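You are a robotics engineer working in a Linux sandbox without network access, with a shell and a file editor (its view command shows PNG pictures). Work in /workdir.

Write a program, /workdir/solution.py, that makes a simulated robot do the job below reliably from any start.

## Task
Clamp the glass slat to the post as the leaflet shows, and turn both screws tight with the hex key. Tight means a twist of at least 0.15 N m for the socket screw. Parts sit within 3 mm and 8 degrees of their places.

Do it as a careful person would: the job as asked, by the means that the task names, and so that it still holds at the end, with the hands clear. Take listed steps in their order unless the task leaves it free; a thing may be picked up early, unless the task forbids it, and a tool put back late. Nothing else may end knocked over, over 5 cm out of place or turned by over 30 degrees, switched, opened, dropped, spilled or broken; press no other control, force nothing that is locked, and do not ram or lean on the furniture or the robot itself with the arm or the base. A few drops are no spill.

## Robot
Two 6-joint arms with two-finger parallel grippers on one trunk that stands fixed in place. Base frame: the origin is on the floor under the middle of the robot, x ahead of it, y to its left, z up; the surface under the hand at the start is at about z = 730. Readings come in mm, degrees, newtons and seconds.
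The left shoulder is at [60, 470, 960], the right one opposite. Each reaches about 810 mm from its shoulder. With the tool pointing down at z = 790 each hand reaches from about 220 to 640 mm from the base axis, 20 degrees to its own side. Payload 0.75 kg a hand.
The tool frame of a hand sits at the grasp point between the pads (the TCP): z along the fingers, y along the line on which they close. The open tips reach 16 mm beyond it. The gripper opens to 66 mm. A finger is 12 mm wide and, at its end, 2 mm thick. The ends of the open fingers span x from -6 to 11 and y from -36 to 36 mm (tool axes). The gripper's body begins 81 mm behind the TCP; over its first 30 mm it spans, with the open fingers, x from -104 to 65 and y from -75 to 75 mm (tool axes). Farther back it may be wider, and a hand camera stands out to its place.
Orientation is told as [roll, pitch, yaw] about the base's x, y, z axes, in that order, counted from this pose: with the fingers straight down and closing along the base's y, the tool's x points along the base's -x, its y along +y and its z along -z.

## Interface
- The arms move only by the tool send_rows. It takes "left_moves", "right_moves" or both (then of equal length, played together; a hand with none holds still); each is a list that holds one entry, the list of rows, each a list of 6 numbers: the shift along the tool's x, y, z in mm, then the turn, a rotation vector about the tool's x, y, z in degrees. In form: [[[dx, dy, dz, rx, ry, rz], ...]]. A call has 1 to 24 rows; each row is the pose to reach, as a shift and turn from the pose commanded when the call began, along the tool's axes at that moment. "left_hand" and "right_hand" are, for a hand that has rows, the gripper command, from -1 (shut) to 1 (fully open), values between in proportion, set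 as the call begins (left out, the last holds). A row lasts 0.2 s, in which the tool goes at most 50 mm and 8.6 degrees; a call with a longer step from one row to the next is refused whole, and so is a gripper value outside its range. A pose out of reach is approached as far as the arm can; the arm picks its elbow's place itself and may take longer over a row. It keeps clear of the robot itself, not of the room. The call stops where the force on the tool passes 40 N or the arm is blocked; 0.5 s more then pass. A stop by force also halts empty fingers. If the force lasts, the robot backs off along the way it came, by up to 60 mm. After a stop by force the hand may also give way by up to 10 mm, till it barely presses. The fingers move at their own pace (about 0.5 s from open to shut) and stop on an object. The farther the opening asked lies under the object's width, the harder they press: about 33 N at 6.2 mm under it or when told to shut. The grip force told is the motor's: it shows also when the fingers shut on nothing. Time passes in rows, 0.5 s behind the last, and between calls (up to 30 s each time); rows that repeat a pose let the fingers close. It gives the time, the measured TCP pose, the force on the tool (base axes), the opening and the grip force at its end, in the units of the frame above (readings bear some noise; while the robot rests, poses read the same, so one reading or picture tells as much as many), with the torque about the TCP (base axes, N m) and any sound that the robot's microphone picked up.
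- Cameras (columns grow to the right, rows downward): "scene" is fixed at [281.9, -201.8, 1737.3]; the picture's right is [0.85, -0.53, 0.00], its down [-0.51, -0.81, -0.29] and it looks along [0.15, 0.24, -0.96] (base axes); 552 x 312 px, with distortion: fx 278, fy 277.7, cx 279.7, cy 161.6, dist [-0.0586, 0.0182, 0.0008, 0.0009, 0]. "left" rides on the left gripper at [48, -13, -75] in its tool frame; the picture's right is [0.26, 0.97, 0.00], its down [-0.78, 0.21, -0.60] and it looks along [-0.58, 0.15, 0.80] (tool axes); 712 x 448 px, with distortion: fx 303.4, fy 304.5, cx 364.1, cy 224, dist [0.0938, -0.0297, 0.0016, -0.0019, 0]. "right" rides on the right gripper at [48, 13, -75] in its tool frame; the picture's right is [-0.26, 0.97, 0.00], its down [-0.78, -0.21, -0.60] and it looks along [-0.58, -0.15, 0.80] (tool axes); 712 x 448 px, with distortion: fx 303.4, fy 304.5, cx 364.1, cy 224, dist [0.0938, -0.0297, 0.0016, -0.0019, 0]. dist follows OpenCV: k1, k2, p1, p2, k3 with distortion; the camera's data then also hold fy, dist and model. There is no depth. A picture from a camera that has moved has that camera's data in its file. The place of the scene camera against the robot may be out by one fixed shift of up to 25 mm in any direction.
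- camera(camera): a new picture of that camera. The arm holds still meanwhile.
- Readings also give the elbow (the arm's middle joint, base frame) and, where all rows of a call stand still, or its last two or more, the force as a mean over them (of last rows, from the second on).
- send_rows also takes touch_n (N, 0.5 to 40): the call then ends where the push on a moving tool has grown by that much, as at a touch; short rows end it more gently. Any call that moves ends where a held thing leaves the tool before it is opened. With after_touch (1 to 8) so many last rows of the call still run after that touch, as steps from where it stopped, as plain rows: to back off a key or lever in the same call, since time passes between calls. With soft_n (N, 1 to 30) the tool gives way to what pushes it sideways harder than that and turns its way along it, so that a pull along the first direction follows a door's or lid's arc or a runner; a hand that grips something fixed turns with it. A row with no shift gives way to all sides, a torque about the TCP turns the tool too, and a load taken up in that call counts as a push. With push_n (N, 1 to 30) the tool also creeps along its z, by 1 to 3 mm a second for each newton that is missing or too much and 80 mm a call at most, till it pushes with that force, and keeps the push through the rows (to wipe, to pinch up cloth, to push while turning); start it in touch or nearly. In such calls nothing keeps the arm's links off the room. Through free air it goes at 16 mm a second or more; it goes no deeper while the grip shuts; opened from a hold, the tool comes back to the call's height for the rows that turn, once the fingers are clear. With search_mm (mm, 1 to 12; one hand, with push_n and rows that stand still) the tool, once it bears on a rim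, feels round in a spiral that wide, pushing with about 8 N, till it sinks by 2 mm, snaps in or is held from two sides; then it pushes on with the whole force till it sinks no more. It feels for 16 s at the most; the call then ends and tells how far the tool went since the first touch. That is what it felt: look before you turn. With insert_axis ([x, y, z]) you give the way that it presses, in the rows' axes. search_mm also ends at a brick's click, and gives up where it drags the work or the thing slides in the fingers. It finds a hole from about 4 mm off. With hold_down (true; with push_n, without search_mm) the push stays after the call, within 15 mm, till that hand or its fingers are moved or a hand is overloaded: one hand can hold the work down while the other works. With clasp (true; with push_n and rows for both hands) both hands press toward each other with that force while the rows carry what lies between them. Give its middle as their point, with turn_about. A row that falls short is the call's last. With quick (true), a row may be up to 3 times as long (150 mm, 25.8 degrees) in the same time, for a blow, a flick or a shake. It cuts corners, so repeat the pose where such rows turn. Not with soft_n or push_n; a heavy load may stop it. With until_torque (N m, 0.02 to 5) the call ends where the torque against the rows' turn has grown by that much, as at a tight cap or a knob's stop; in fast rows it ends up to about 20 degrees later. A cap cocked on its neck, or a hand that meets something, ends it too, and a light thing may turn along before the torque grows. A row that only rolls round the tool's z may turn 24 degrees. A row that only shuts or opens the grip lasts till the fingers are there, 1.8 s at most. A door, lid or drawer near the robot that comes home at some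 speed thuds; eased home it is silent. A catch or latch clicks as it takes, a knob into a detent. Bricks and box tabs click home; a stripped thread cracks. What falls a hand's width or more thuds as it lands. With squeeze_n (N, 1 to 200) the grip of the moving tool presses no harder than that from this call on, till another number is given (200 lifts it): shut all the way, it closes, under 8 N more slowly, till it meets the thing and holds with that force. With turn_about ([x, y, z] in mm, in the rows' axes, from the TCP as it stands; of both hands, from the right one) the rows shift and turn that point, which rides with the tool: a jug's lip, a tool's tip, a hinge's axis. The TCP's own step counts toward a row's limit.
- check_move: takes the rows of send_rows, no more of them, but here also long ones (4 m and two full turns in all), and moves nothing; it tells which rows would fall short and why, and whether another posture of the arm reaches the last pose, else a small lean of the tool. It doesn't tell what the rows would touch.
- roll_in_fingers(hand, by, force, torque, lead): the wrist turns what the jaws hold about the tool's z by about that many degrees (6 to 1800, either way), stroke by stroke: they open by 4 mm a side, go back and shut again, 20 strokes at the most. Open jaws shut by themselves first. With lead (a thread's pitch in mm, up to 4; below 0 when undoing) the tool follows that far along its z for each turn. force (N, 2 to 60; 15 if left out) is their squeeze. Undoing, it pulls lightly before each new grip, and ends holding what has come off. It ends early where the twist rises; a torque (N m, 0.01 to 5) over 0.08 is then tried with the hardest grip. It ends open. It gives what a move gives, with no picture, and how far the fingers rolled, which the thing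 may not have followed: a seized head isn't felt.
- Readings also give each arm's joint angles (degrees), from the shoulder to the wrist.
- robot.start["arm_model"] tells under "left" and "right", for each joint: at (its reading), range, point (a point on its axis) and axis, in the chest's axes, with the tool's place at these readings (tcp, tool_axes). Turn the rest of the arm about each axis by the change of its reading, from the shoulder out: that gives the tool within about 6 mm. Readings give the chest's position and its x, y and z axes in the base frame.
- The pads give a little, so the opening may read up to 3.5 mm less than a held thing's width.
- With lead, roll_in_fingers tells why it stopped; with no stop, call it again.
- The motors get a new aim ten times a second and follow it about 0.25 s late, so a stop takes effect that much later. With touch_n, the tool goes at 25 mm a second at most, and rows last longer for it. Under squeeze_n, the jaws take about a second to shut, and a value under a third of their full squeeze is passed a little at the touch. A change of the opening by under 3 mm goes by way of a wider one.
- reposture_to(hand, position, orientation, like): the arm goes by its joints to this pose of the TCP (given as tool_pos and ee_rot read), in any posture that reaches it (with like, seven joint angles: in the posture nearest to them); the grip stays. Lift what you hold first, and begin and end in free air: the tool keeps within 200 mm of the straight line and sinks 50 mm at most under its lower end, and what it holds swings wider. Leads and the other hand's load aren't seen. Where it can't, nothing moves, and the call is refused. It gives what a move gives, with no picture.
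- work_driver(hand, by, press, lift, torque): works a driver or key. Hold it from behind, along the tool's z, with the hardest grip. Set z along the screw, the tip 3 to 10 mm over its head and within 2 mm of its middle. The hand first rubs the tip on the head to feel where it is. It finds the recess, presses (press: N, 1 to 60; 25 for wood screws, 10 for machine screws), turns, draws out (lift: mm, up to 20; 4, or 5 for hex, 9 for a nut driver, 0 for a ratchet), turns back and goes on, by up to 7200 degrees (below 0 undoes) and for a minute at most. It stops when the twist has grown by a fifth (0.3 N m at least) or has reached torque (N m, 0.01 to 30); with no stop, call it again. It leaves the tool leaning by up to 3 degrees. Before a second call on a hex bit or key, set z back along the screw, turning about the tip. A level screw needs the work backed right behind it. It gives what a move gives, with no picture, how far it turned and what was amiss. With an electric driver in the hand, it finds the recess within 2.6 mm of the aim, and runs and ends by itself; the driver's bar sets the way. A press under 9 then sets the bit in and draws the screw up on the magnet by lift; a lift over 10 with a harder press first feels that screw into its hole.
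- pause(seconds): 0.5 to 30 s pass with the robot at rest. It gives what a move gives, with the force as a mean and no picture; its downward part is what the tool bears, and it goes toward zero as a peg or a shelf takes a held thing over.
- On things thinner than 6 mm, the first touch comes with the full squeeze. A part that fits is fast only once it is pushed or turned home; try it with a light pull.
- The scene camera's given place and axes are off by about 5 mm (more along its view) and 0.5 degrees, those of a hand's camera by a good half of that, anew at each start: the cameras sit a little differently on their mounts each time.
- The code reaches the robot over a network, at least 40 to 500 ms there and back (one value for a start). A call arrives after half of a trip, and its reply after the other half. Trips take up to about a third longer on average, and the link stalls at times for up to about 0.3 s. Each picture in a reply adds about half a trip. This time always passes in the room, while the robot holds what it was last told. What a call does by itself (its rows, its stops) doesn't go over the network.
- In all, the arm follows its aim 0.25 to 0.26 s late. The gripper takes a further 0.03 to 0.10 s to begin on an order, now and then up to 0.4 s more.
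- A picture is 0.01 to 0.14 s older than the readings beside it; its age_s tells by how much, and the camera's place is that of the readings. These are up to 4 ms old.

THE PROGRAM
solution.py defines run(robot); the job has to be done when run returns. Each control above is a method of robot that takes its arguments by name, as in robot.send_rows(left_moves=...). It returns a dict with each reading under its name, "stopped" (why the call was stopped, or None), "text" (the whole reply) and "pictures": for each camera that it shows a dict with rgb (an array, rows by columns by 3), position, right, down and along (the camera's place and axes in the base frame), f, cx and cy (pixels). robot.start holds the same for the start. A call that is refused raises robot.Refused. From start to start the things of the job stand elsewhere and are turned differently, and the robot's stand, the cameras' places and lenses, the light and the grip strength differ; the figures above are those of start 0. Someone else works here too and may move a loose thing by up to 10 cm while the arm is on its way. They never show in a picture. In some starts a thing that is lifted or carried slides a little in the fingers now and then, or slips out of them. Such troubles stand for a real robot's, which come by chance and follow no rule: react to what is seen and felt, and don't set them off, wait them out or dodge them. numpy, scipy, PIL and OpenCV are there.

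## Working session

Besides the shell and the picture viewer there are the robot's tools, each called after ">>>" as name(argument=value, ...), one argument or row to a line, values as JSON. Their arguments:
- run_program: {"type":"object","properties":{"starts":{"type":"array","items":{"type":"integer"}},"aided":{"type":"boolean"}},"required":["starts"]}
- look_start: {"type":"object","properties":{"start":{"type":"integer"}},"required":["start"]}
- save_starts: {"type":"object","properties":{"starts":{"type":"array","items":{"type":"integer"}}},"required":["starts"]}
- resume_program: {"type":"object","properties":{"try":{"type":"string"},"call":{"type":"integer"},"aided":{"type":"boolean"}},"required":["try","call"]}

Start 0 reads:
time: 0.0
left_tool_pos: [410.4, 246.2, 993.9]
left_ee_rot: [0.5, 0.5, -0.1]
left_force: [0.7, 0.8, -0.7]
left_moment: [-0.03, 0.03, -0.01]
left_width: 66.0
left_grasp_force: 0.1
left_joint angles: [32.6, 12.3, 0.0, 86.7, -0.1, 81.8, 32.5]
left_elbow: [165.9, 404.7, 1240.4]
right_tool_pos: [333.1, -120.3, 1046.2]
right_ee_rot: [-0.6, 0.4, 0.1]
right_force: [0.4, 0.1, -0.7]
right_moment: [0.02, -0.02, 0.0]
right_width: 66.1
right_grasp_force: 0.0
right_joint angles: [52.0, 17.5, 0.0, 69.2, 0.0, 94.2, 51.9]
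right_elbow: [149.8, -353.7, 1226.6]
chest position: [0.0, -0.0, 959.9]
chest axes: [[1.0, 0.0004, 0.0], [-0.0004, 1.0, 0.0], [0.0, 0.0, 1.0]]
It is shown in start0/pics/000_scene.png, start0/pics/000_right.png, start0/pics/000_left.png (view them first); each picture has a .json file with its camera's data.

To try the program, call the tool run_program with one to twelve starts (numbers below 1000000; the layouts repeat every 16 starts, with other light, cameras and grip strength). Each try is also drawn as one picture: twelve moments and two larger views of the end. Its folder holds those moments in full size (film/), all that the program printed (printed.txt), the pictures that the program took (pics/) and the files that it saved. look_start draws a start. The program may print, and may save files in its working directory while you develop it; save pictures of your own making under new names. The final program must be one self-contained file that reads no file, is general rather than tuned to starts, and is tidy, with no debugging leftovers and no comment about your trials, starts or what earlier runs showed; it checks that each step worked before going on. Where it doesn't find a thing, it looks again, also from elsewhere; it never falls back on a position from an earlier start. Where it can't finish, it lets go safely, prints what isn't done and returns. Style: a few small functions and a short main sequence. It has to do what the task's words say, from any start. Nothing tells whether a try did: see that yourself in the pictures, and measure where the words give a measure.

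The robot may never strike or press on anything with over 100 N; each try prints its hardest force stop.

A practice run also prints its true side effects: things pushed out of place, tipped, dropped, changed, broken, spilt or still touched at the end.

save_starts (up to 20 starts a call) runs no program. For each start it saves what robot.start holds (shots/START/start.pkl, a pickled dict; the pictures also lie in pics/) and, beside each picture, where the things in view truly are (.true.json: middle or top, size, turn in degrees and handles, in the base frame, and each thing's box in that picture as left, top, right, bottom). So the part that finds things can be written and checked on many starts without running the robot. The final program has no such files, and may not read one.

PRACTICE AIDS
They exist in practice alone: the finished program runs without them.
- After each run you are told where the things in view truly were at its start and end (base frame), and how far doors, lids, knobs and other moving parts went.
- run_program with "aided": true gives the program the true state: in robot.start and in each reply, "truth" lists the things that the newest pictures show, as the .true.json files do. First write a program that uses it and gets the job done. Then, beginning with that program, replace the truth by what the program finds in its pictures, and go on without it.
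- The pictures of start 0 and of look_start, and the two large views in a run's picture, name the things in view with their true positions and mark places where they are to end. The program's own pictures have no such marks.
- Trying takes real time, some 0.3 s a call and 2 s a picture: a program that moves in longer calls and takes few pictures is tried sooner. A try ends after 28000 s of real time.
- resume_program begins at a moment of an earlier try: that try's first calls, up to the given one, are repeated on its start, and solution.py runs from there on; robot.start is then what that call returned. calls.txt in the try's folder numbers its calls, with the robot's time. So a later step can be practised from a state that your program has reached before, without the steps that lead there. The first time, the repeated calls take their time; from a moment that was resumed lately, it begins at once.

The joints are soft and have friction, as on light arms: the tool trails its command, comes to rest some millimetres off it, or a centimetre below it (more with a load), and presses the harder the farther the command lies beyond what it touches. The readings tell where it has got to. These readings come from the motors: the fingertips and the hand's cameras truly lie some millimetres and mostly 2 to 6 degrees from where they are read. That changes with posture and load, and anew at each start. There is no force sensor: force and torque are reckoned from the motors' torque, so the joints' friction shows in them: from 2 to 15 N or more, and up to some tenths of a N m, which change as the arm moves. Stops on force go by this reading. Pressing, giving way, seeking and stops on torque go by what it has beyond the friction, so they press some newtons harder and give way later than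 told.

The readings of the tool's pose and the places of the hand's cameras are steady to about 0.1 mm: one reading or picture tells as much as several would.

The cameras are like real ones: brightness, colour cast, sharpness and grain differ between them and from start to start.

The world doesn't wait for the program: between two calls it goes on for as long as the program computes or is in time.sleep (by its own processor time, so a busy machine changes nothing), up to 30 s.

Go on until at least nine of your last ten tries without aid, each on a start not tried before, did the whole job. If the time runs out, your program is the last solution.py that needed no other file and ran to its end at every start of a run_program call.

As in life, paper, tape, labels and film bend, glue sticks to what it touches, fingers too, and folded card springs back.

```bash
cd /workdir; ls -laR . | head -50; cat start0/pics/*.json
```

```text
.:
total 16
drwxr-xr-x  4 agent agent 4096 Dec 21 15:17 .
drwxr-xr-x 22 root  root  4096 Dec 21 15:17 ..
drwxr-xr-x  2 agent agent 4096 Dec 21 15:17 pics
drwxr-xr-x  3 agent agent 4096 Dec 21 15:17 start0

./pics:
total 8
drwxr-xr-x 2 agent agent 4096 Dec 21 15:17 .
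drwxr-xr-x 4 agent agent 4096 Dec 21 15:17 ..

./start0:
total 12
drwxr-xr-x 3 agent agent 4096 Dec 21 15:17 .
drwxr-xr-x 4 agent agent 4096 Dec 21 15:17 ..
drwxr-xr-x 2 agent agent 4096 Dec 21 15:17 pics

./start0/pics:
total 1004
drwxr-xr-x 2 agent agent   4096 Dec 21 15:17 .
drwxr-xr-x 3 agent agent   4096 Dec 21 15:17 ..
-rw-r--r-- 1 agent agent    274 Jan  1  1970 000_left.json
-rw-r--r-- 1 agent agent 372838 Jan  1  1970 000_left.png
-rw-r--r-- 1 agent agent    278 Jan  1  1970 000_right.json
-rw-r--r-- 1 agent agent 391907 Jan  1  1970 000_right.png
-rw-r--r-- 1 agent agent    275 Jan  1  1970 000_scene.json
-rw-r--r-- 1 agent agent 236219 Jan  1  1970 000_scene.png
{"position": [362.6, 233.4, 1069.7], "right": [-0.2542, 0.967, 0.0104], "down": [0.7822, 0.1993, 0.5902], "along": [0.5688, 0.1582, -0.8072], "f": 303.4, "cx": 364.1, "cy": 224.0, "fy": 304.5, "dist": [0.0938, -0.0297, 0.0016, -0.0019, 0], "model": "radial", "age_s": 0.104}{"position": [286.0, -105.4, 1120.9], "right": [0.2548, 0.9669, -0.0126], "down": [0.7811, -0.1981, 0.5923], "along": [0.5701, -0.1608, -0.8056], "f": 303.4, "cx": 364.1, "cy": 224.0, "fy": 304.5, "dist": [0.0938, -0.0297, 0.0016, -0.0019, 0], "model": "radial", "age_s": 0.136}{"position": [281.9, -201.8, 1737.3], "right": [0.8468, -0.5319, 0.0], "down": [-0.5093, -0.8109, -0.2883], "along": [0.1533, 0.2441, -0.9575], "f": 278.0, "cx": 279.7, "cy": 161.6, "fy": 277.7, "dist": [-0.0586, 0.0182, 0.0008, 0.0009, 0], "model": "radial", "age_s": 0.129}
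```

View /workdir/start0/pics/000_scene.png

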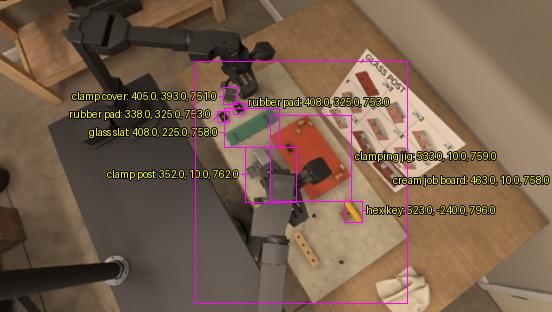

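View /workdir/start0/pics/000_right.png

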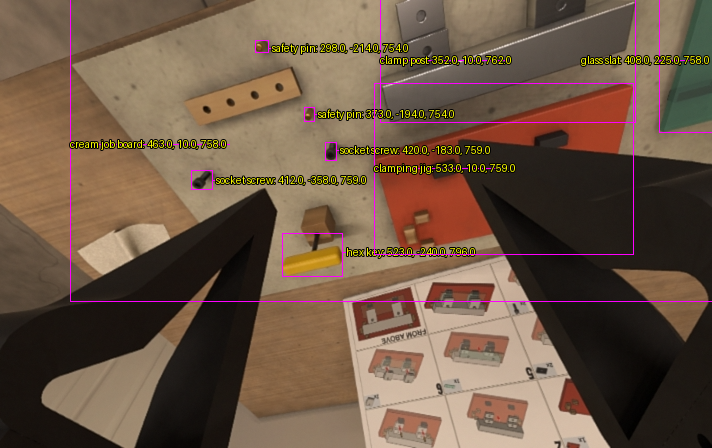

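View /workdir/start0/pics/000_left.png

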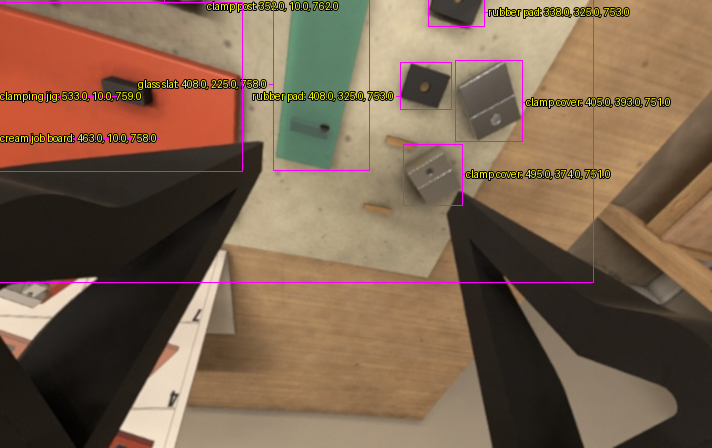

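>>> save_starts(
  starts=[0,1,2,3,4,5,6,7,8,9,10,11,12,13,14,15],
)

```text
shots/0: start.pkl, pics/000_scene.true.json, pics/000_right.true.json, pics/000_left.true.json
shots/1: start.pkl, pics/000_scene.true.json, pics/000_right.true.json, pics/000_left.true.json
shots/2: start.pkl, pics/000_scene.true.json, pics/000_right.true.json, pics/000_left.true.json
shots/3: start.pkl, pics/000_scene.true.json, pics/000_right.true.json, pics/000_left.true.json
shots/4: start.pkl, pics/000_scene.true.json, pics/000_right.true.json, pics/000_left.true.json
shots/5: start.pkl, pics/000_scene.true.json, pics/000_right.true.json, pics/000_left.true.json
shots/6: start.pkl, pics/000_scene.true.json, pics/000_right.true.json, pics/000_left.true.json
shots/7: start.pkl, pics/000_scene.true.json, pics/000_right.true.json, pics/000_left.true.json
shots/8: start.pkl, pics/000_scene.true.json, pics/000_right.true.json, pics/000_left.true.json
shots/9: start.pkl, pics/000_scene.true.json, pics/000_right.true.json, pics/000_left.true.json
shots/10: start.pkl, pics/000_scene.true.json, pics/000_right.true.json, pics/000_left.true.json
shots/11: start.pkl, pics/000_scene.true.json, pics/000_right.true.json, pics/000_left.true.json
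shots/12: start.pkl, pics/000_scene.true.json, pics/000_right.true.json, pics/000_left.true.json
shots/13: start.pkl, pics/000_scene.true.json, pics/000_right.true.json, pics/000_left.true.json
shots/14: start.pkl, pics/000_scene.true.json, pics/000_right.true.json, pics/000_left.true.json
shots/15: start.pkl, pics/000_scene.true.json, pics/000_right.true.json, pics/000_left.true.json
```

```bash
cd /workdir; ls -R shots | head -40; cat shots/0/pics/*scene*.true.json; nproc; free -g; python3 -c "import cv2, scipy, numpy; print(cv2.__version__, scipy.__version__, numpy.__version__)"; python3 --version; pip list 2>/dev/null
```

```text
shots:
0
1
10
11
12
13
14
15
2
3
4
5
6
7
8
9

shots/0:
pics
start.pkl

shots/0/pics:
000_left.json
000_left.png
000_left.true.json
000_right.json
000_right.png
000_right.true.json
000_scene.json
000_scene.png
000_scene.true.json

shots/1:
pics
start.pkl

shots/1/pics:
000_left.json
000_left.png
{"time_s": 0.0, "things": [{"name": "clamp post", "centre": [352.0, 10.0, 762.0], "size": [230.0, 98.0, 40.0], "yaw": -90.0, "tilt": 0, "foot_top_z": [742.0, 782.0], "box": [245, 147, 296, 202]}, {"name": "glass slat", "centre": [408.0, 225.0, 758.0], "size": [210.0, 58.0, 8.0], "yaw": 0.0, "tilt": 0, "foot_top_z": [754.0, 762.0], "box": [224, 108, 279, 147]}, {"name": "safety pin", "centre": [373.0, -194.0, 754.0], "size": [8.0, 8.0, 25.0], "yaw": 137.0, "tilt": 0, "foot_top_z": [742.0, 767.0]}, {"name": "rubber pad", "centre": [338.0, 325.0, 753.0], "size": [40.0, 30.0, 6.0], "yaw": -90.0, "tilt": 0, "foot_top_z": [750.0, 756.0], "box": [217, 111, 229, 122]}, {"name": "clamp cover", "centre": [495.0, 374.0, 751.0], "size": [44.0, 57.0, 20.0], "yaw": 139.0, "tilt": 7, "foot_top_z": [738.0, 765.0]}, {"name": "safety pin", "centre": [298.0, -214.0, 754.0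], "size": [8.0, 8.0, 25.0], "yaw": 16.0, "tilt": 0, "foot_top_z": [742.0, 767.0]}, {"name": "rubber pad", "centre": [408.0, 325.0, 753.0], "size": [40.0, 30.0, 6.0], "yaw": -90.0, "tilt": 0, "foot_top_z": [750.0, 756.0], "box": [233, 102, 244, 114]}, {"name": "clamp cover", "centre": [405.0, 393.0, 751.0], "size": [44.0, 57.0, 20.0], "yaw": -45.0, "tilt": 7, "foot_top_z": [738.0, 765.0], "box": [223, 87, 237, 104]}, {"name": "socket screw", "centre": [412.0, -358.0, 759.0], "size": [13.0, 13.0, 34.0], "yaw": 58.0, "tilt": 0, "foot_top_z": [742.0, 776.0]}, {"name": "socket screw", "centre": [420.0, -183.0, 759.0], "size": [13.0, 13.0, 34.0], "yaw": -8.0, "tilt": 0, "foot_top_z": [742.0, 776.0]}, {"name": "hex key", "centre": [523.0, -240.0, 796.0], "size": [76.0, 18.0, 108.0], "yaw": -90.0, "tilt": 0, "foot_top_z": [742.0, 850.0], "box": [344, 201, 362, 222]}, {"name": "cream job board", "centre": [463.0, 10.0, 758.0], "size": [860.0, 400.0, 57.0], "yaw": -90.0, "tilt": 0, "foot_top_z": [730.0, 787.0], "box": [195, 61, 407, 303]}, {"name": "clamping jig", "centre": [533.0, 10.0, 759.0], "size": [290.0, 170.0, 34.0], "yaw": -90.0, "tilt": 0, "foot_top_z": [742.0, 776.0], "box": [270, 115, 351, 201]}]}2
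               total        used        free      shared  buff/cache   available
Mem:               3           0           3           0           0           3
Swap:              0           0           0
4.12.0 1.16.1 2.3.5
Python 3.13.15
```

```bash
cd /workdir; mkdir -p tmp; python3 -c "
import pickle, numpy as np, json
s=pickle.load(open('shots/0/start.pkl','rb'))
for k,v in s.items():
    if k=='pictures':
        for c,p in v.items(): print(c,{a:(b if a!='rgb' else b.shape) for a,b in p.items()})
    else: print(k,repr(v))
for i in range(16):
    print('---',i)
    d={}
    for c in ('scene','left','right'):
      for t in json.load(open(f'shots/{i}/pics/000_{c}.true.json'))['things']:
        d[(t['name'],tuple(t['centre']))]=t
    for k in sorted(d): t=d[k]; print(t['name'],t['centre'],t['size'],t['yaw'],t['tilt'],t['foot_top_z'])
"
python3 -c "
from PIL import Image
W=Image.new('RGB',(552*3,312*3))
for j,(a,b) in enumerate([(0,9),(9,16)]):
  W=Image.new('RGB',(552*3,312*3))
  for i in range(a,b):
    W.paste(Image.open(f'/workdir/shots/{i}/pics/000_scene.png'),((i-a)%3*552,(i-a)//3*312))
  W.save(f'/workdir/tmp/scenes{j}.png')
"
```

```text
stopped None
text 'time: 0.0\nleft_tool_pos: [410.4, 246.2, 993.9]\nleft_ee_rot: [0.5, 0.5, -0.1]\nleft_force: [0.7, 0.8, -0.7]\nleft_moment: [-0.03, 0.03, -0.01]\nleft_width: 66.0\nleft_grasp_force: 0.1\nleft_joint angles: [32.6, 12.3, 0.0, 86.7, -0.1, 81.8, 32.5]\nleft_elbow: [165.9, 404.7, 1240.4]\nright_tool_pos: [333.1, -120.3, 1046.2]\nright_ee_rot: [-0.6, 0.4, 0.1]\nright_force: [0.4, 0.1, -0.7]\nright_moment: [0.02, -0.02, 0.0]\nright_width: 66.1\nright_grasp_force: 0.0\nright_joint angles: [52.0, 17.5, 0.0, 69.2, 0.0, 94.2, 51.9]\nright_elbow: [149.8, -353.7, 1226.6]\nchest position: [0.0, -0.0, 959.9]\nchest axes: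 [[1.0, 0.0004, 0.0], [-0.0004, 1.0, 0.0], [0.0, 0.0, 1.0]]'
time 0.0
left_tool_pos [410.4, 246.2, 993.9]
left_ee_rot [0.5, 0.5, -0.1]
left_force [0.7, 0.8, -0.7]
left_moment [-0.03, 0.03, -0.01]
left_width 66.0
left_grasp_force 0.1
left_joint angles [32.6, 12.3, 0.0, 86.7, -0.1, 81.8, 32.5]
left_elbow [165.9, 404.7, 1240.4]
right_tool_pos [333.1, -120.3, 1046.2]
right_ee_rot [-0.6, 0.4, 0.1]
right_force [0.4, 0.1, -0.7]
right_moment [0.02, -0.02, 0.0]
right_width 66.1
right_grasp_force 0.0
right_joint angles [52.0, 17.5, 0.0, 69.2, 0.0, 94.2, 51.9]
right_elbow [149.8, -353.7, 1226.6]
chest position [0.0, -0.0, 959.9]
chest axes [[1.0, 0.0004, 0.0], [-0.0004, 1.0, 0.0], [0.0, 0.0, 1.0]]
scene {'position': array([ 281.9, -201.8, 1737.3]), 'right': array([ 0.8468, -0.5319,  0.    ]), 'down': array([-0.5093, -0.8109, -0.2883]), 'along': array([ 0.1533,  0.2441, -0.9575]), 'f': 278.0, 'cx': 279.7, 'cy': 161.6, 'fy': 277.7, 'dist': array([-0.0586,  0.0182,  0.0008,  0.0009,  0.    ]), 'model': 'radial', 'age_s': 0.129, 'rgb': (312, 552, 3)}
right {'position': array([ 286. , -105.4, 1120.9]), 'right': array([ 0.2548,  0.9669, -0.0126]), 'down': array([ 0.7811, -0.1981,  0.5923]), 'along': array([ 0.5701, -0.1608, -0.8056]), 'f': 303.4, 'cx': 364.1, 'cy': 224.0, 'fy': 304.5, 'dist': array([ 0.0938, -0.0297,  0.0016, -0.0019,  0.    ]), 'model': 'radial', 'age_s': 0.136, 'rgb': (448, 712, 3)}
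left {'position': array([ 362.6,  233.4, 1069.7]), 'right': array([-0.2542,  0.967 ,  0.0104]), 'down': array([0.7822, 0.1993, 0.5902]), 'along': array([ 0.5688,  0.1582, -0.8072]), 'f': 303.4, 'cx': 364.1, 'cy': 224.0, 'fy': 304.5, 'dist': array([ 0.0938, -0.0297,  0.0016, -0.0019,  0.    ]), 'model': 'radial', 'age_s': 0.104, 'rgb': (448, 712, 3)}
arm_model {'left': {'at': [32.6, 12.32, 0.0, 86.66, -0.07, 81.77, 32.45], 'range': [[-175.0, 175.0], [-104.0, 70.0], [0.0, 0.0], [2.0, 178.0], [-175.0, 175.0], [-105.0, 126.0], [-175.0, 175.0]], 'point': [[60.0, 470.0, -48.1], [60.0, 470.0, 0.0], [60.0, 470.0, 0.0], [162.9, 404.2, 280.4], [329.4, 297.8, 249.2], [412.6, 244.5, 233.6], [411.5, 245.4, 128.9]], 'axis': [[0.0, 0.0, -1.0], [0.5387, 0.8425, 0.0], [0.0, 0.0, 0.0], [0.5387, 0.8425, 0.0], [-0.8322, 0.5321, 0.156], [0.5389, 0.8424, 0.0013], [0.0103, -0.0081, 0.9999]], 'slides': [False, False, False, False, False, False, False], 'tcp': [410.6, 246.2, 33.9], 'tool_axes': [[-1.0, 0.0019, 0.0095], [0.002, 1.0, 0.0081], [-0.0095, 0.0081, -0.9999]]}, 'right': {'at': [52.04, 17.46, 0.0, 69.16, 0.01, 94.17, 51.94], 'range': [[-175.0, 175.0], [-104.0, 70.0], [0.0, 0.0], [2.0, 178.0], [-175.0, 175.0], [-105.0, 126.0], [-175.0, 175.0]], 'point': [[60.0, -470.0, -48.0], [60.0, -470.0, 0.0], [60.0, -470.0, 0.0], [150.3, -354.2, 268.3], [273.1, -196.8, 280.1], [334.5, -118.1, 286.0], [333.6, -119.3, 181.2]], 'axis': [[0.0, 0.0, 1.0], [-0.7884, 0.6151, 0.0], [0.0, 0.0, 0.0], [-0.7884, 0.6151, 0.0], [0.6141, 0.7871, 0.0589], [-0.7884, 0.6151, 0.0001], [-0.0086, -0.0109, -0.9999]], 'slides': [False, False, False, False, False, False, False], 'tcp': [332.9, -120.3, 86.2], 'tool_axes': [[-1.0, -0.0009, 0.0078], [-0.001, 0.9999, -0.0109], [-0.0078, -0.0109, -0.9999]]}}
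--- 0
clamp cover [405.0, 393.0, 751.0] [44.0, 57.0, 20.0] -45.0 7 [738.0, 765.0]
clamp cover [495.0, 374.0, 751.0] [44.0, 57.0, 20.0] 139.0 7 [738.0, 765.0]
clamp post [352.0, 10.0, 762.0] [230.0, 98.0, 40.0] -90.0 0 [742.0, 782.0]
clamping jig [533.0, 10.0, 759.0] [290.0, 170.0, 34.0] -90.0 0 [742.0, 776.0]
cream job board [463.0, 10.0, 758.0] [860.0, 400.0, 57.0] -90.0 0 [730.0, 787.0]
glass slat [408.0, 225.0, 758.0] [210.0, 58.0, 8.0] 0.0 0 [754.0, 762.0]
hex key [523.0, -240.0, 796.0] [76.0, 18.0, 108.0] -90.0 0 [742.0, 850.0]
rubber pad [338.0, 325.0, 753.0] [40.0, 30.0, 6.0] -90.0 0 [750.0, 756.0]
rubber pad [408.0, 325.0, 753.0] [40.0, 30.0, 6.0] -90.0 0 [750.0, 756.0]
safety pin [298.0, -214.0, 754.0] [8.0, 8.0, 25.0] 16.0 0 [742.0, 767.0]
safety pin [373.0, -194.0, 754.0] [8.0, 8.0, 25.0] 137.0 0 [742.0, 767.0]
socket screw [412.0, -358.0, 759.0] [13.0, 13.0, 34.0] 58.0 0 [742.0, 776.0]
socket screw [420.0, -183.0, 759.0] [13.0, 13.0, 34.0] -8.0 0 [742.0, 776.0]
--- 1
clamp cover [504.0, 357.0, 751.0] [44.0, 57.0, 20.0] 106.0 7 [738.0, 765.0]
clamp cover [615.0, 308.0, 751.0] [44.0, 57.0, 20.0] 69.0 7 [738.0, 765.0]
clamp post [352.0, -40.0, 762.0] [230.0, 98.0, 40.0] -90.0 0 [742.0, 782.0]
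clamping jig [533.0, -40.0, 759.0] [290.0, 170.0, 34.0] -90.0 0 [742.0, 776.0]
cream job board [463.0, -40.0, 758.0] [860.0, 400.0, 57.0] -90.0 0 [730.0, 787.0]
glass slat [408.0, 175.0, 758.0] [210.0, 58.0, 8.0] 0.0 0 [754.0, 762.0]
hex key [523.0, -290.0, 796.0] [76.0, 18.0, 108.0] -90.0 0 [742.0, 850.0]
rubber pad [338.0, 275.0, 753.0] [40.0, 30.0, 6.0] -90.0 0 [750.0, 756.0]
rubber pad [408.0, 275.0, 753.0] [40.0, 30.0, 6.0] -90.0 0 [750.0, 756.0]
safety pin [267.0, -338.0, 754.0] [8.0, 8.0, 25.0] 43.0 0 [742.0, 767.0]
safety pin [404.0, -254.0, 754.0] [8.0, 8.0, 25.0] 76.0 0 [742.0, 767.0]
socket screw [313.0, -332.0, 759.0] [13.0, 13.0, 34.0] -79.0 0 [742.0, 776.0]
socket screw [423.0, -225.0, 759.0] [13.0, 13.0, 34.0] -92.0 0 [742.0, 776.0]
--- 2
clamp cover [506.0, 292.0, 751.0] [44.0, 57.0, 20.0] -131.0 7 [738.0, 765.0]
clamp cover [625.0, 215.0, 751.0] [44.0, 57.0, 20.0] 171.0 7 [738.0, 765.0]
clamp post [335.0, -53.0, 762.0] [230.0, 98.0, 40.0] 103.0 0 [742.0, 782.0]
clamping jig [533.0, -40.0, 759.0] [290.0, 170.0, 34.0] -90.0 0 [742.0, 776.0]
cream job board [463.0, -40.0, 758.0] [860.0, 400.0, 57.0] -90.0 0 [730.0, 787.0]
glass slat [408.0, 175.0, 758.0] [210.0, 58.0, 8.0] 0.0 0 [754.0, 762.0]
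hex key [523.0, -290.0, 796.0] [76.0, 18.0, 108.0] -90.0 0 [742.0, 850.0]
rubber pad [338.0, 275.0, 753.0] [40.0, 30.0, 6.0] -90.0 0 [750.0, 756.0]
rubber pad [408.0, 275.0, 753.0] [40.0, 30.0, 6.0] -90.0 0 [750.0, 756.0]
safety pin [368.0, -375.0, 754.0] [8.0, 8.0, 25.0] -53.0 0 [742.0, 767.0]
safety pin [422.0, -233.0, 754.0] [8.0, 8.0, 25.0] -80.0 0 [742.0, 767.0]
socket screw [293.0, -419.0, 759.0] [13.0, 13.0, 34.0] 77.0 0 [742.0, 776.0]
socket screw [465.0, -270.0, 759.0] [13.0, 13.0, 34.0] 153.0 0 [742.0, 776.0]
--- 3
clamp cover [566.0, 403.0, 751.0] [44.0, 57.0, 20.0] 119.0 7 [738.0, 765.0]
clamp cover [724.0, 283.0, 746.0] [44.0, 57.0, 20.0] -84.0 11 [730.0, 762.0]
clamp post [402.0, 10.0, 762.0] [230.0, 98.0, 40.0] -90.0 0 [742.0, 782.0]
clamping jig [583.0, 10.0, 759.0] [290.0, 170.0, 34.0] -90.0 0 [742.0, 776.0]
cream job board [513.0, 10.0, 758.0] [860.0, 400.0, 57.0] -90.0 0 [730.0, 787.0]
glass slat [458.0, 225.0, 758.0] [210.0, 58.0, 8.0] 0.0 0 [754.0, 762.0]
hex key [573.0, -240.0, 796.0] [76.0, 18.0, 108.0] -90.0 0 [742.0, 850.0]
rubber pad [388.0, 325.0, 753.0] [40.0, 30.0, 6.0] -90.0 0 [750.0, 756.0]
rubber pad [458.0, 325.0, 753.0] [40.0, 30.0, 6.0] -90.0 0 [750.0, 756.0]
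safety pin [322.0, -215.0, 754.0] [8.0, 8.0, 25.0] 119.0 0 [742.0, 767.0]
safety pin [393.0, -163.0, 754.0] [8.0, 8.0, 25.0] 66.0 0 [742.0, 767.0]
socket screw [328.0, -373.0, 759.0] [13.0, 13.0, 34.0] -121.0 0 [742.0, 776.0]
socket screw [455.0, -189.0, 759.0] [13.0, 13.0, 34.0] -16.0 0 [742.0, 776.0]
--- 4
clamp cover [522.0, 218.0, 752.0] [44.0, 57.0, 20.0] -99.0 0 [742.0, 762.0]
clamp cover [659.0, 297.0, 751.0] [44.0, 57.0, 20.0] 52.0 7 [738.0, 765.0]
clamp post [383.0, -74.0, 762.0] [230.0, 98.0, 40.0] -100.0 0 [742.0, 782.0]
clamping jig [583.0, -90.0, 759.0] [290.0, 170.0, 34.0] -90.0 0 [742.0, 776.0]
cream job board [513.0, -90.0, 758.0] [860.0, 400.0, 57.0] -90.0 0 [730.0, 787.0]
glass slat [458.0, 125.0, 758.0] [210.0, 58.0, 8.0] 0.0 0 [754.0, 762.0]
hex key [573.0, -340.0, 796.0] [76.0, 18.0, 108.0] -90.0 0 [742.0, 850.0]
rubber pad [388.0, 225.0, 753.0] [40.0, 30.0, 6.0] -90.0 0 [750.0, 756.0]
rubber pad [458.0, 225.0, 753.0] [40.0, 30.0, 6.0] -90.0 0 [750.0, 756.0]
safety pin [369.0, -286.0, 754.0] [8.0, 8.0, 25.0] 47.0 0 [742.0, 767.0]
safety pin [416.0, -264.0, 754.0] [8.0, 8.0, 25.0] 46.0 0 [742.0, 767.0]
socket screw [323.0, -336.0, 759.0] [13.0, 13.0, 34.0] 103.0 0 [742.0, 776.0]
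socket screw [351.0, -375.0, 759.0] [13.0, 13.0, 34.0] 18.0 0 [742.0, 776.0]
--- 5
clamp cover [627.0, 222.0, 751.0] [44.0, 57.0, 20.0] -153.0 7 [738.0, 765.0]
clamp cover [628.0, 391.0, 751.0] [44.0, 57.0, 20.0] -78.0 7 [738.0, 765.0]
clamp post [402.0, 10.0, 762.0] [230.0, 98.0, 40.0] -90.0 0 [742.0, 782.0]
clamping jig [583.0, 10.0, 759.0] [290.0, 170.0, 34.0] -90.0 0 [742.0, 776.0]
cream job board [513.0, 10.0, 758.0] [860.0, 400.0, 57.0] -90.0 0 [730.0, 787.0]
glass slat [458.0, 225.0, 758.0] [210.0, 58.0, 8.0] 0.0 0 [754.0, 762.0]
hex key [573.0, -240.0, 796.0] [76.0, 18.0, 108.0] -90.0 0 [742.0, 850.0]
rubber pad [388.0, 325.0, 753.0] [40.0, 30.0, 6.0] -90.0 0 [750.0, 756.0]
rubber pad [458.0, 325.0, 753.0] [40.0, 30.0, 6.0] -90.0 0 [750.0, 756.0]
safety pin [321.0, -347.0, 754.0] [8.0, 8.0, 25.0] 115.0 0 [742.0, 767.0]
safety pin [416.0, -208.0, 754.0] [8.0, 8.0, 25.0] -9.0 0 [742.0, 767.0]
socket screw [358.0, -321.0, 759.0] [13.0, 13.0, 34.0] -4.0 0 [742.0, 776.0]
socket screw [479.0, -298.0, 759.0] [13.0, 13.0, 34.0] 38.0 0 [742.0, 776.0]
--- 6
clamp cover [392.0, 458.0, 751.0] [44.0, 57.0, 20.0] 131.0 7 [738.0, 765.0]
clamp cover [678.0, 451.0, 751.0] [44.0, 57.0, 20.0] -3.0 7 [738.0, 765.0]
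clamp post [398.0, -5.0, 762.0] [230.0, 98.0, 40.0] 76.0 0 [742.0, 782.0]
clamping jig [583.0, 60.0, 759.0] [290.0, 170.0, 34.0] -90.0 0 [742.0, 776.0]
cream job board [513.0, 60.0, 758.0] [860.0, 400.0, 57.0] -90.0 0 [730.0, 787.0]
glass slat [458.0, 275.0, 758.0] [210.0, 58.0, 8.0] 0.0 0 [754.0, 762.0]
hex key [573.0, -190.0, 796.0] [76.0, 18.0, 108.0] -90.0 0 [742.0, 850.0]
rubber pad [388.0, 375.0, 753.0] [40.0, 30.0, 6.0] -90.0 0 [750.0, 756.0]
rubber pad [458.0, 375.0, 753.0] [40.0, 30.0, 6.0] -90.0 0 [750.0, 756.0]
safety pin [422.0, -272.0, 754.0] [8.0, 8.0, 25.0] 90.0 0 [742.0, 767.0]
safety pin [428.0, -330.0, 754.0] [8.0, 8.0, 25.0] 158.0 0 [742.0, 767.0]
socket screw [336.0, -203.0, 759.0] [13.0, 13.0, 34.0] -131.0 0 [742.0, 776.0]
socket screw [494.0, -147.0, 759.0] [13.0, 13.0, 34.0] -88.0 0 [742.0, 776.0]
--- 7
clamp cover [396.0, 358.0, 751.0] [44.0, 57.0, 20.0] -168.0 7 [738.0, 765.0]
clamp cover [632.0, 197.0, 751.0] [44.0, 57.0, 20.0] 116.0 7 [738.0, 765.0]
clamp post [352.0, -40.0, 762.0] [230.0, 98.0, 40.0] -90.0 0 [742.0, 782.0]
clamping jig [533.0, -40.0, 759.0] [290.0, 170.0, 34.0] -90.0 0 [742.0, 776.0]
cream job board [463.0, -40.0, 758.0] [860.0, 400.0, 57.0] -90.0 0 [730.0, 787.0]
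glass slat [408.0, 175.0, 758.0] [210.0, 58.0, 8.0] 0.0 0 [754.0, 762.0]
hex key [523.0, -290.0, 796.0] [76.0, 18.0, 108.0] -90.0 0 [742.0, 850.0]
rubber pad [338.0, 275.0, 753.0] [40.0, 30.0, 6.0] -90.0 0 [750.0, 756.0]
rubber pad [408.0, 275.0, 753.0] [40.0, 30.0, 6.0] -90.0 0 [750.0, 756.0]
safety pin [281.0, -393.0, 754.0] [8.0, 8.0, 25.0] 111.0 0 [742.0, 767.0]
safety pin [385.0, -275.0, 754.0] [8.0, 8.0, 25.0] 104.0 0 [742.0, 767.0]
socket screw [357.0, -203.0, 759.0] [13.0, 13.0, 34.0] -86.0 0 [742.0, 776.0]
socket screw [431.0, -271.0, 759.0] [13.0, 13.0, 34.0] 95.0 0 [742.0, 776.0]
--- 8
clamp cover [658.0, 323.0, 751.0] [44.0, 57.0, 20.0] 136.0 7 [738.0, 765.0]
clamp cover [663.0, 229.0, 751.0] [44.0, 57.0, 20.0] 54.0 7 [738.0, 765.0]
clamp post [402.0, 10.0, 762.0] [230.0, 98.0, 40.0] -90.0 0 [742.0, 782.0]
clamping jig [583.0, 10.0, 759.0] [290.0, 170.0, 34.0] -90.0 0 [742.0, 776.0]
cream job board [513.0, 10.0, 758.0] [860.0, 400.0, 57.0] -90.0 0 [730.0, 787.0]
glass slat [458.0, 225.0, 758.0] [210.0, 58.0, 8.0] 0.0 0 [754.0, 762.0]
hex key [573.0, -240.0, 796.0] [76.0, 18.0, 108.0] -90.0 0 [742.0, 850.0]
rubber pad [388.0, 325.0, 753.0] [40.0, 30.0, 6.0] -90.0 0 [750.0, 756.0]
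rubber pad [458.0, 325.0, 753.0] [40.0, 30.0, 6.0] -90.0 0 [750.0, 756.0]
safety pin [519.0, -203.0, 754.0] [8.0, 8.0, 25.0] 146.0 0 [742.0, 767.0]
socket screw [322.0, -277.0, 759.0] [13.0, 13.0, 34.0] 16.0 0 [742.0, 776.0]
socket screw [471.0, -346.0, 759.0] [13.0, 13.0, 34.0] -20.0 0 [742.0, 776.0]
--- 9
clamp cover [600.0, 342.0, 751.0] [44.0, 57.0, 20.0] -112.0 7 [738.0, 765.0]
clamp cover [730.0, 238.0, 746.0] [44.0, 57.0, 20.0] 62.0 19 [726.0, 767.0]
clamp post [417.0, -74.0, 762.0] [230.0, 98.0, 40.0] 83.0 0 [742.0, 782.0]
clamping jig [583.0, -40.0, 759.0] [290.0, 170.0, 34.0] -90.0 0 [742.0, 776.0]
cream job board [513.0, -40.0, 758.0] [860.0, 400.0, 57.0] -90.0 0 [730.0, 787.0]
glass slat [458.0, 175.0, 758.0] [210.0, 58.0, 8.0] 0.0 0 [754.0, 762.0]
hex key [573.0, -290.0, 796.0] [76.0, 18.0, 108.0] -90.0 0 [742.0, 850.0]
rubber pad [388.0, 275.0, 753.0] [40.0, 30.0, 6.0] -90.0 0 [750.0, 756.0]
rubber pad [458.0, 275.0, 753.0] [40.0, 30.0, 6.0] -90.0 0 [750.0, 756.0]
safety pin [478.0, -217.0, 754.0] [8.0, 8.0, 25.0] -13.0 0 [742.0, 767.0]
socket screw [426.0, -228.0, 759.0] [13.0, 13.0, 34.0] 36.0 0 [742.0, 776.0]
socket screw [451.0, -377.0, 759.0] [13.0, 13.0, 34.0] 17.0 0 [742.0, 776.0]
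--- 10
clamp cover [532.0, 372.0, 751.0] [44.0, 57.0, 20.0] 39.0 7 [738.0, 765.0]
clamp cover [582.0, 215.0, 751.0] [44.0, 57.0, 20.0] 57.0 7 [738.0, 765.0]
clamp post [352.0, -40.0, 762.0] [230.0, 98.0, 40.0] -90.0 0 [742.0, 782.0]
clamping jig [533.0, -40.0, 759.0] [290.0, 170.0, 34.0] -90.0 0 [742.0, 776.0]
cream job board [463.0, -40.0, 758.0] [860.0, 400.0, 57.0] -90.0 0 [730.0, 787.0]
glass slat [408.0, 175.0, 758.0] [210.0, 58.0, 8.0] 0.0 0 [754.0, 762.0]
hex key [523.0, -290.0, 796.0] [76.0, 18.0, 108.0] -90.0 0 [742.0, 850.0]
rubber pad [338.0, 275.0, 753.0] [40.0, 30.0, 6.0] -90.0 0 [750.0, 756.0]
rubber pad [408.0, 275.0, 753.0] [40.0, 30.0, 6.0] -90.0 0 [750.0, 756.0]
safety pin [376.0, -267.0, 754.0] [8.0, 8.0, 25.0] 46.0 0 [742.0, 767.0]
safety pin [462.0, -207.0, 754.0] [8.0, 8.0, 25.0] 1.0 0 [742.0, 767.0]
socket screw [300.0, -341.0, 759.0] [13.0, 13.0, 34.0] 178.0 0 [742.0, 776.0]
socket screw [393.0, -372.0, 759.0] [13.0, 13.0, 34.0] 131.0 0 [742.0, 776.0]
--- 11
clamp cover [660.0, 107.0, 751.0] [44.0, 57.0, 20.0] -169.0 7 [738.0, 765.0]
clamp cover [700.0, 221.0, 751.0] [44.0, 57.0, 20.0] 120.0 7 [738.0, 765.0]
clamp post [402.0, -90.0, 762.0] [230.0, 98.0, 40.0] -90.0 0 [742.0, 782.0]
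clamping jig [583.0, -90.0, 759.0] [290.0, 170.0, 34.0] -90.0 0 [742.0, 776.0]
cream job board [513.0, -90.0, 758.0] [860.0, 400.0, 57.0] -90.0 0 [730.0, 787.0]
glass slat [458.0, 125.0, 758.0] [210.0, 58.0, 8.0] 0.0 0 [754.0, 762.0]
hex key [573.0, -340.0, 796.0] [76.0, 18.0, 108.0] -90.0 0 [742.0, 850.0]
rubber pad [388.0, 225.0, 753.0] [40.0, 30.0, 6.0] -90.0 0 [750.0, 756.0]
rubber pad [458.0, 225.0, 753.0] [40.0, 30.0, 6.0] -90.0 0 [750.0, 756.0]
safety pin [470.0, -454.0, 754.0] [8.0, 8.0, 25.0] 10.0 0 [742.0, 767.0]
safety pin [477.0, -117.0, 754.0] [8.0, 8.0, 25.0] 166.0 0 [742.0, 767.0]
socket screw [348.0, -302.0, 759.0] [13.0, 13.0, 34.0] 12.0 0 [742.0, 776.0]
socket screw [490.0, -326.0, 759.0] [13.0, 13.0, 34.0] 137.0 0 [742.0, 776.0]
--- 12
clamp cover [685.0, 304.0, 751.0] [44.0, 57.0, 20.0] 63.0 7 [738.0, 765.0]
clamp cover [716.0, 206.0, 749.0] [44.0, 57.0, 20.0] 80.0 30 [726.0, 772.0]
clamp post [413.0, -38.0, 762.0] [230.0, 98.0, 40.0] 86.0 0 [742.0, 782.0]
clamping jig [583.0, -90.0, 759.0] [290.0, 170.0, 34.0] -90.0 0 [742.0, 776.0]
cream job board [513.0, -90.0, 758.0] [860.0, 400.0, 57.0] -90.0 0 [730.0, 787.0]
glass slat [458.0, 125.0, 758.0] [210.0, 58.0, 8.0] 0.0 0 [754.0, 762.0]
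hex key [573.0, -340.0, 796.0] [76.0, 18.0, 108.0] -90.0 0 [742.0, 850.0]
rubber pad [388.0, 225.0, 753.0] [40.0, 30.0, 6.0] -90.0 0 [750.0, 756.0]
rubber pad [458.0, 225.0, 753.0] [40.0, 30.0, 6.0] -90.0 0 [750.0, 756.0]
safety pin [333.0, -111.0, 754.0] [8.0, 8.0, 25.0] -5.0 0 [742.0, 767.0]
safety pin [397.0, -442.0, 754.0] [8.0, 8.0, 25.0] 96.0 0 [742.0, 767.0]
socket screw [364.0, -306.0, 759.0] [13.0, 13.0, 34.0] -176.0 0 [742.0, 776.0]
socket screw [467.0, -417.0, 759.0] [13.0, 13.0, 34.0] 28.0 0 [742.0, 776.0]
--- 13
clamp cover [676.0, 247.0, 751.0] [44.0, 57.0, 20.0] 161.0 7 [738.0, 765.0]
clamp cover [691.0, 350.0, 751.0] [44.0, 57.0, 20.0] 81.0 8 [738.0, 765.0]
clamp post [402.0, -40.0, 762.0] [230.0, 98.0, 40.0] -90.0 0 [742.0, 782.0]
clamping jig [583.0, -40.0, 759.0] [290.0, 170.0, 34.0] -90.0 0 [742.0, 776.0]
cream job board [513.0, -40.0, 758.0] [860.0, 400.0, 57.0] -90.0 0 [730.0, 787.0]
glass slat [458.0, 175.0, 758.0] [210.0, 58.0, 8.0] 0.0 0 [754.0, 762.0]
hex key [573.0, -290.0, 796.0] [76.0, 18.0, 108.0] -90.0 0 [742.0, 850.0]
rubber pad [388.0, 275.0, 753.0] [40.0, 30.0, 6.0] -90.0 0 [750.0, 756.0]
rubber pad [458.0, 275.0, 753.0] [40.0, 30.0, 6.0] -90.0 0 [750.0, 756.0]
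safety pin [434.0, -340.0, 754.0] [8.0, 8.0, 25.0] -13.0 0 [742.0, 767.0]
safety pin [443.0, -310.0, 754.0] [8.0, 8.0, 25.0] -169.0 0 [742.0, 767.0]
socket screw [388.0, -401.0, 759.0] [13.0, 13.0, 34.0] 139.0 0 [742.0, 776.0]
socket screw [490.0, -364.0, 759.0] [13.0, 13.0, 34.0] 52.0 0 [742.0, 776.0]
--- 14
clamp cover [647.0, 350.0, 751.0] [44.0, 57.0, 20.0] 57.0 7 [738.0, 765.0]
clamp cover [655.0, 256.0, 751.0] [44.0, 57.0, 20.0] 12.0 7 [738.0, 765.0]
clamp post [402.0, 10.0, 762.0] [230.0, 98.0, 40.0] -90.0 0 [742.0, 782.0]
clamping jig [583.0, 10.0, 759.0] [290.0, 170.0, 34.0] -90.0 0 [742.0, 776.0]
cream job board [513.0, 10.0, 758.0] [860.0, 400.0, 57.0] -90.0 0 [730.0, 787.0]
glass slat [458.0, 225.0, 758.0] [210.0, 58.0, 8.0] 0.0 0 [754.0, 762.0]
hex key [573.0, -240.0, 796.0] [76.0, 18.0, 108.0] -90.0 0 [742.0, 850.0]
rubber pad [388.0, 325.0, 753.0] [40.0, 30.0, 6.0] -90.0 0 [750.0, 756.0]
rubber pad [458.0, 325.0, 753.0] [40.0, 30.0, 6.0] -90.0 0 [750.0, 756.0]
safety pin [323.0, -87.0, 754.0] [8.0, 8.0, 25.0] 62.0 0 [742.0, 767.0]
safety pin [459.0, -321.0, 754.0] [8.0, 8.0, 25.0] 144.0 0 [742.0, 767.0]
socket screw [331.0, -370.0, 759.0] [13.0, 13.0, 34.0] -113.0 0 [742.0, 776.0]
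socket screw [409.0, -256.0, 759.0] [13.0, 13.0, 34.0] -143.0 0 [742.0, 776.0]
--- 15
clamp cover [567.0, 84.0, 751.0] [44.0, 57.0, 20.0] 115.0 7 [738.0, 765.0]
clamp cover [595.0, 240.0, 751.0] [44.0, 57.0, 20.0] 158.0 7 [738.0, 765.0]
clamp post [349.0, -167.0, 762.0] [230.0, 98.0, 40.0] 94.0 0 [742.0, 782.0]
clamping jig [533.0, -140.0, 759.0] [290.0, 170.0, 34.0] -90.0 0 [742.0, 776.0]
cream job board [463.0, -140.0, 758.0] [860.0, 400.0, 57.0] -90.0 0 [730.0, 787.0]
glass slat [408.0, 75.0, 758.0] [210.0, 58.0, 8.0] 0.0 0 [754.0, 762.0]
hex key [523.0, -390.0, 796.0] [76.0, 18.0, 108.0] -90.0 0 [742.0, 850.0]
rubber pad [338.0, 175.0, 753.0] [40.0, 30.0, 6.0] -90.0 0 [750.0, 756.0]
rubber pad [408.0, 175.0, 753.0] [40.0, 30.0, 6.0] -90.0 0 [750.0, 756.0]
safety pin [405.0, -488.0, 754.0] [8.0, 8.0, 25.0] 79.0 0 [742.0, 767.0]
socket screw [391.0, -432.0, 759.0] [13.0, 13.0, 34.0] 100.0 0 [742.0, 776.0]
socket screw [455.0, -323.0, 759.0] [13.0, 13.0, 34.0] -162.0 0 [742.0, 776.0]
```

View /workdir/tmp/scenes0.png

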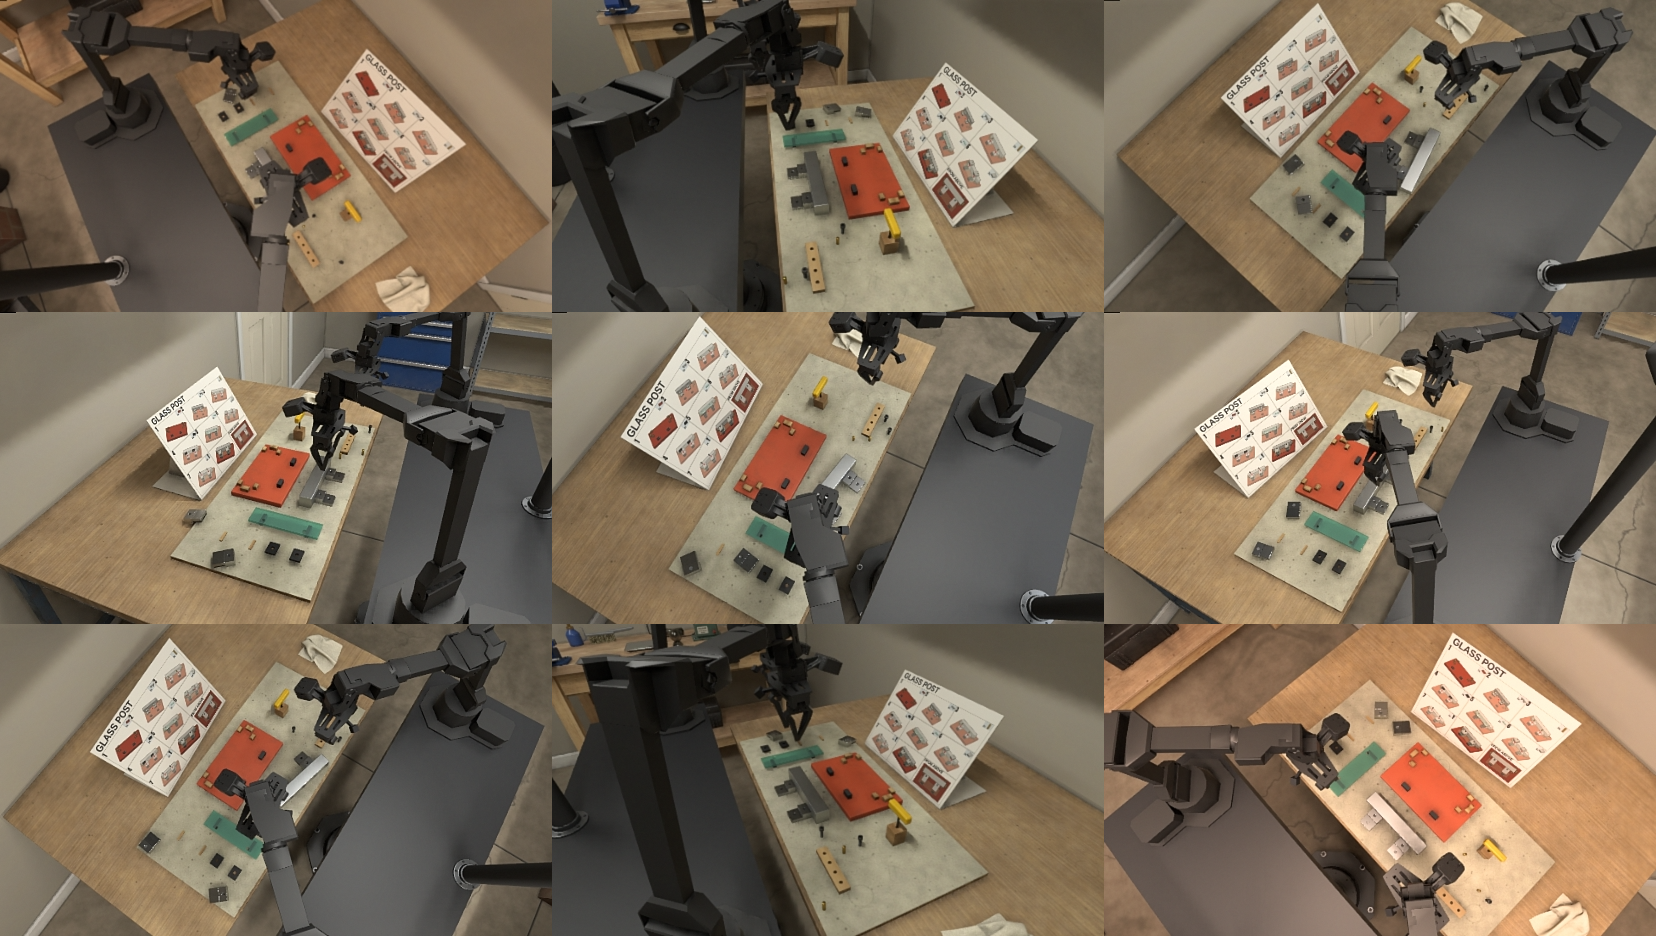

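View /workdir/tmp/scenes1.png

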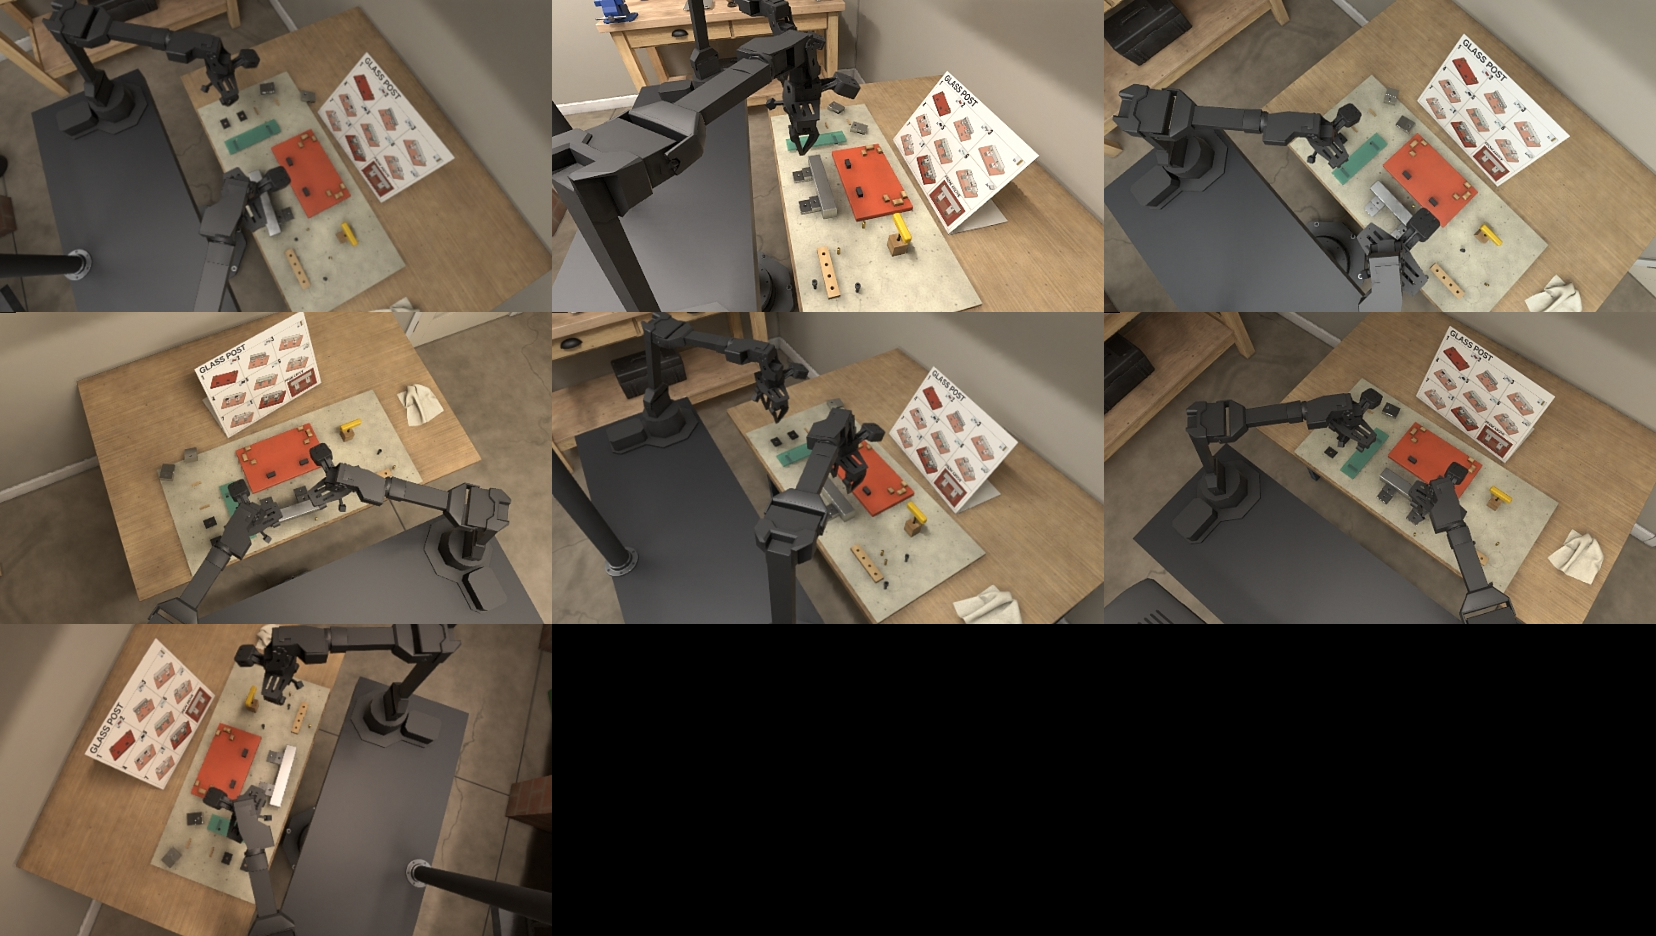

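>>> look_start(
  start=4,
)

```text
time: 0.0
left_tool_pos: [338.2, 105.0, 1026.4]
left_ee_rot: [0.7, 0.4, -0.1]
left_force: [-0.9, -0.7, -0.9]
left_moment: [0.03, 0.0, 0.01]
left_width: 65.9
left_grasp_force: 0.0
left_joint angles: [52.7, 20.7, 0.0, 68.0, 0.0, 92.1, 52.6]
left_elbow: [159.8, 341.9, 1220.7]
right_tool_pos: [391.3, -293.0, 1074.4]
right_ee_rot: [-0.4, 0.6, 0.1]
right_force: [-0.2, -0.1, 1.2]
right_moment: [-0.03, -0.04, -0.02]
right_width: 66.3
right_grasp_force: 0.1
right_joint angles: [28.1, 3.7, 0.0, 82.8, -0.1, 94.3, 28.0]
right_elbow: [128.3, -430.6, 1256.8]
chest position: [0.1, -0.1, 960.1]
chest axes: [[1.0, 0.0, 0.0], [0.0, 1.0, 0.0], [0.0, 0.0, 1.0]]
pictures: runs/002_start4/pics/000_scene.png, runs/002_start4/pics/000_right.png, runs/002_start4/pics/000_left.png
```

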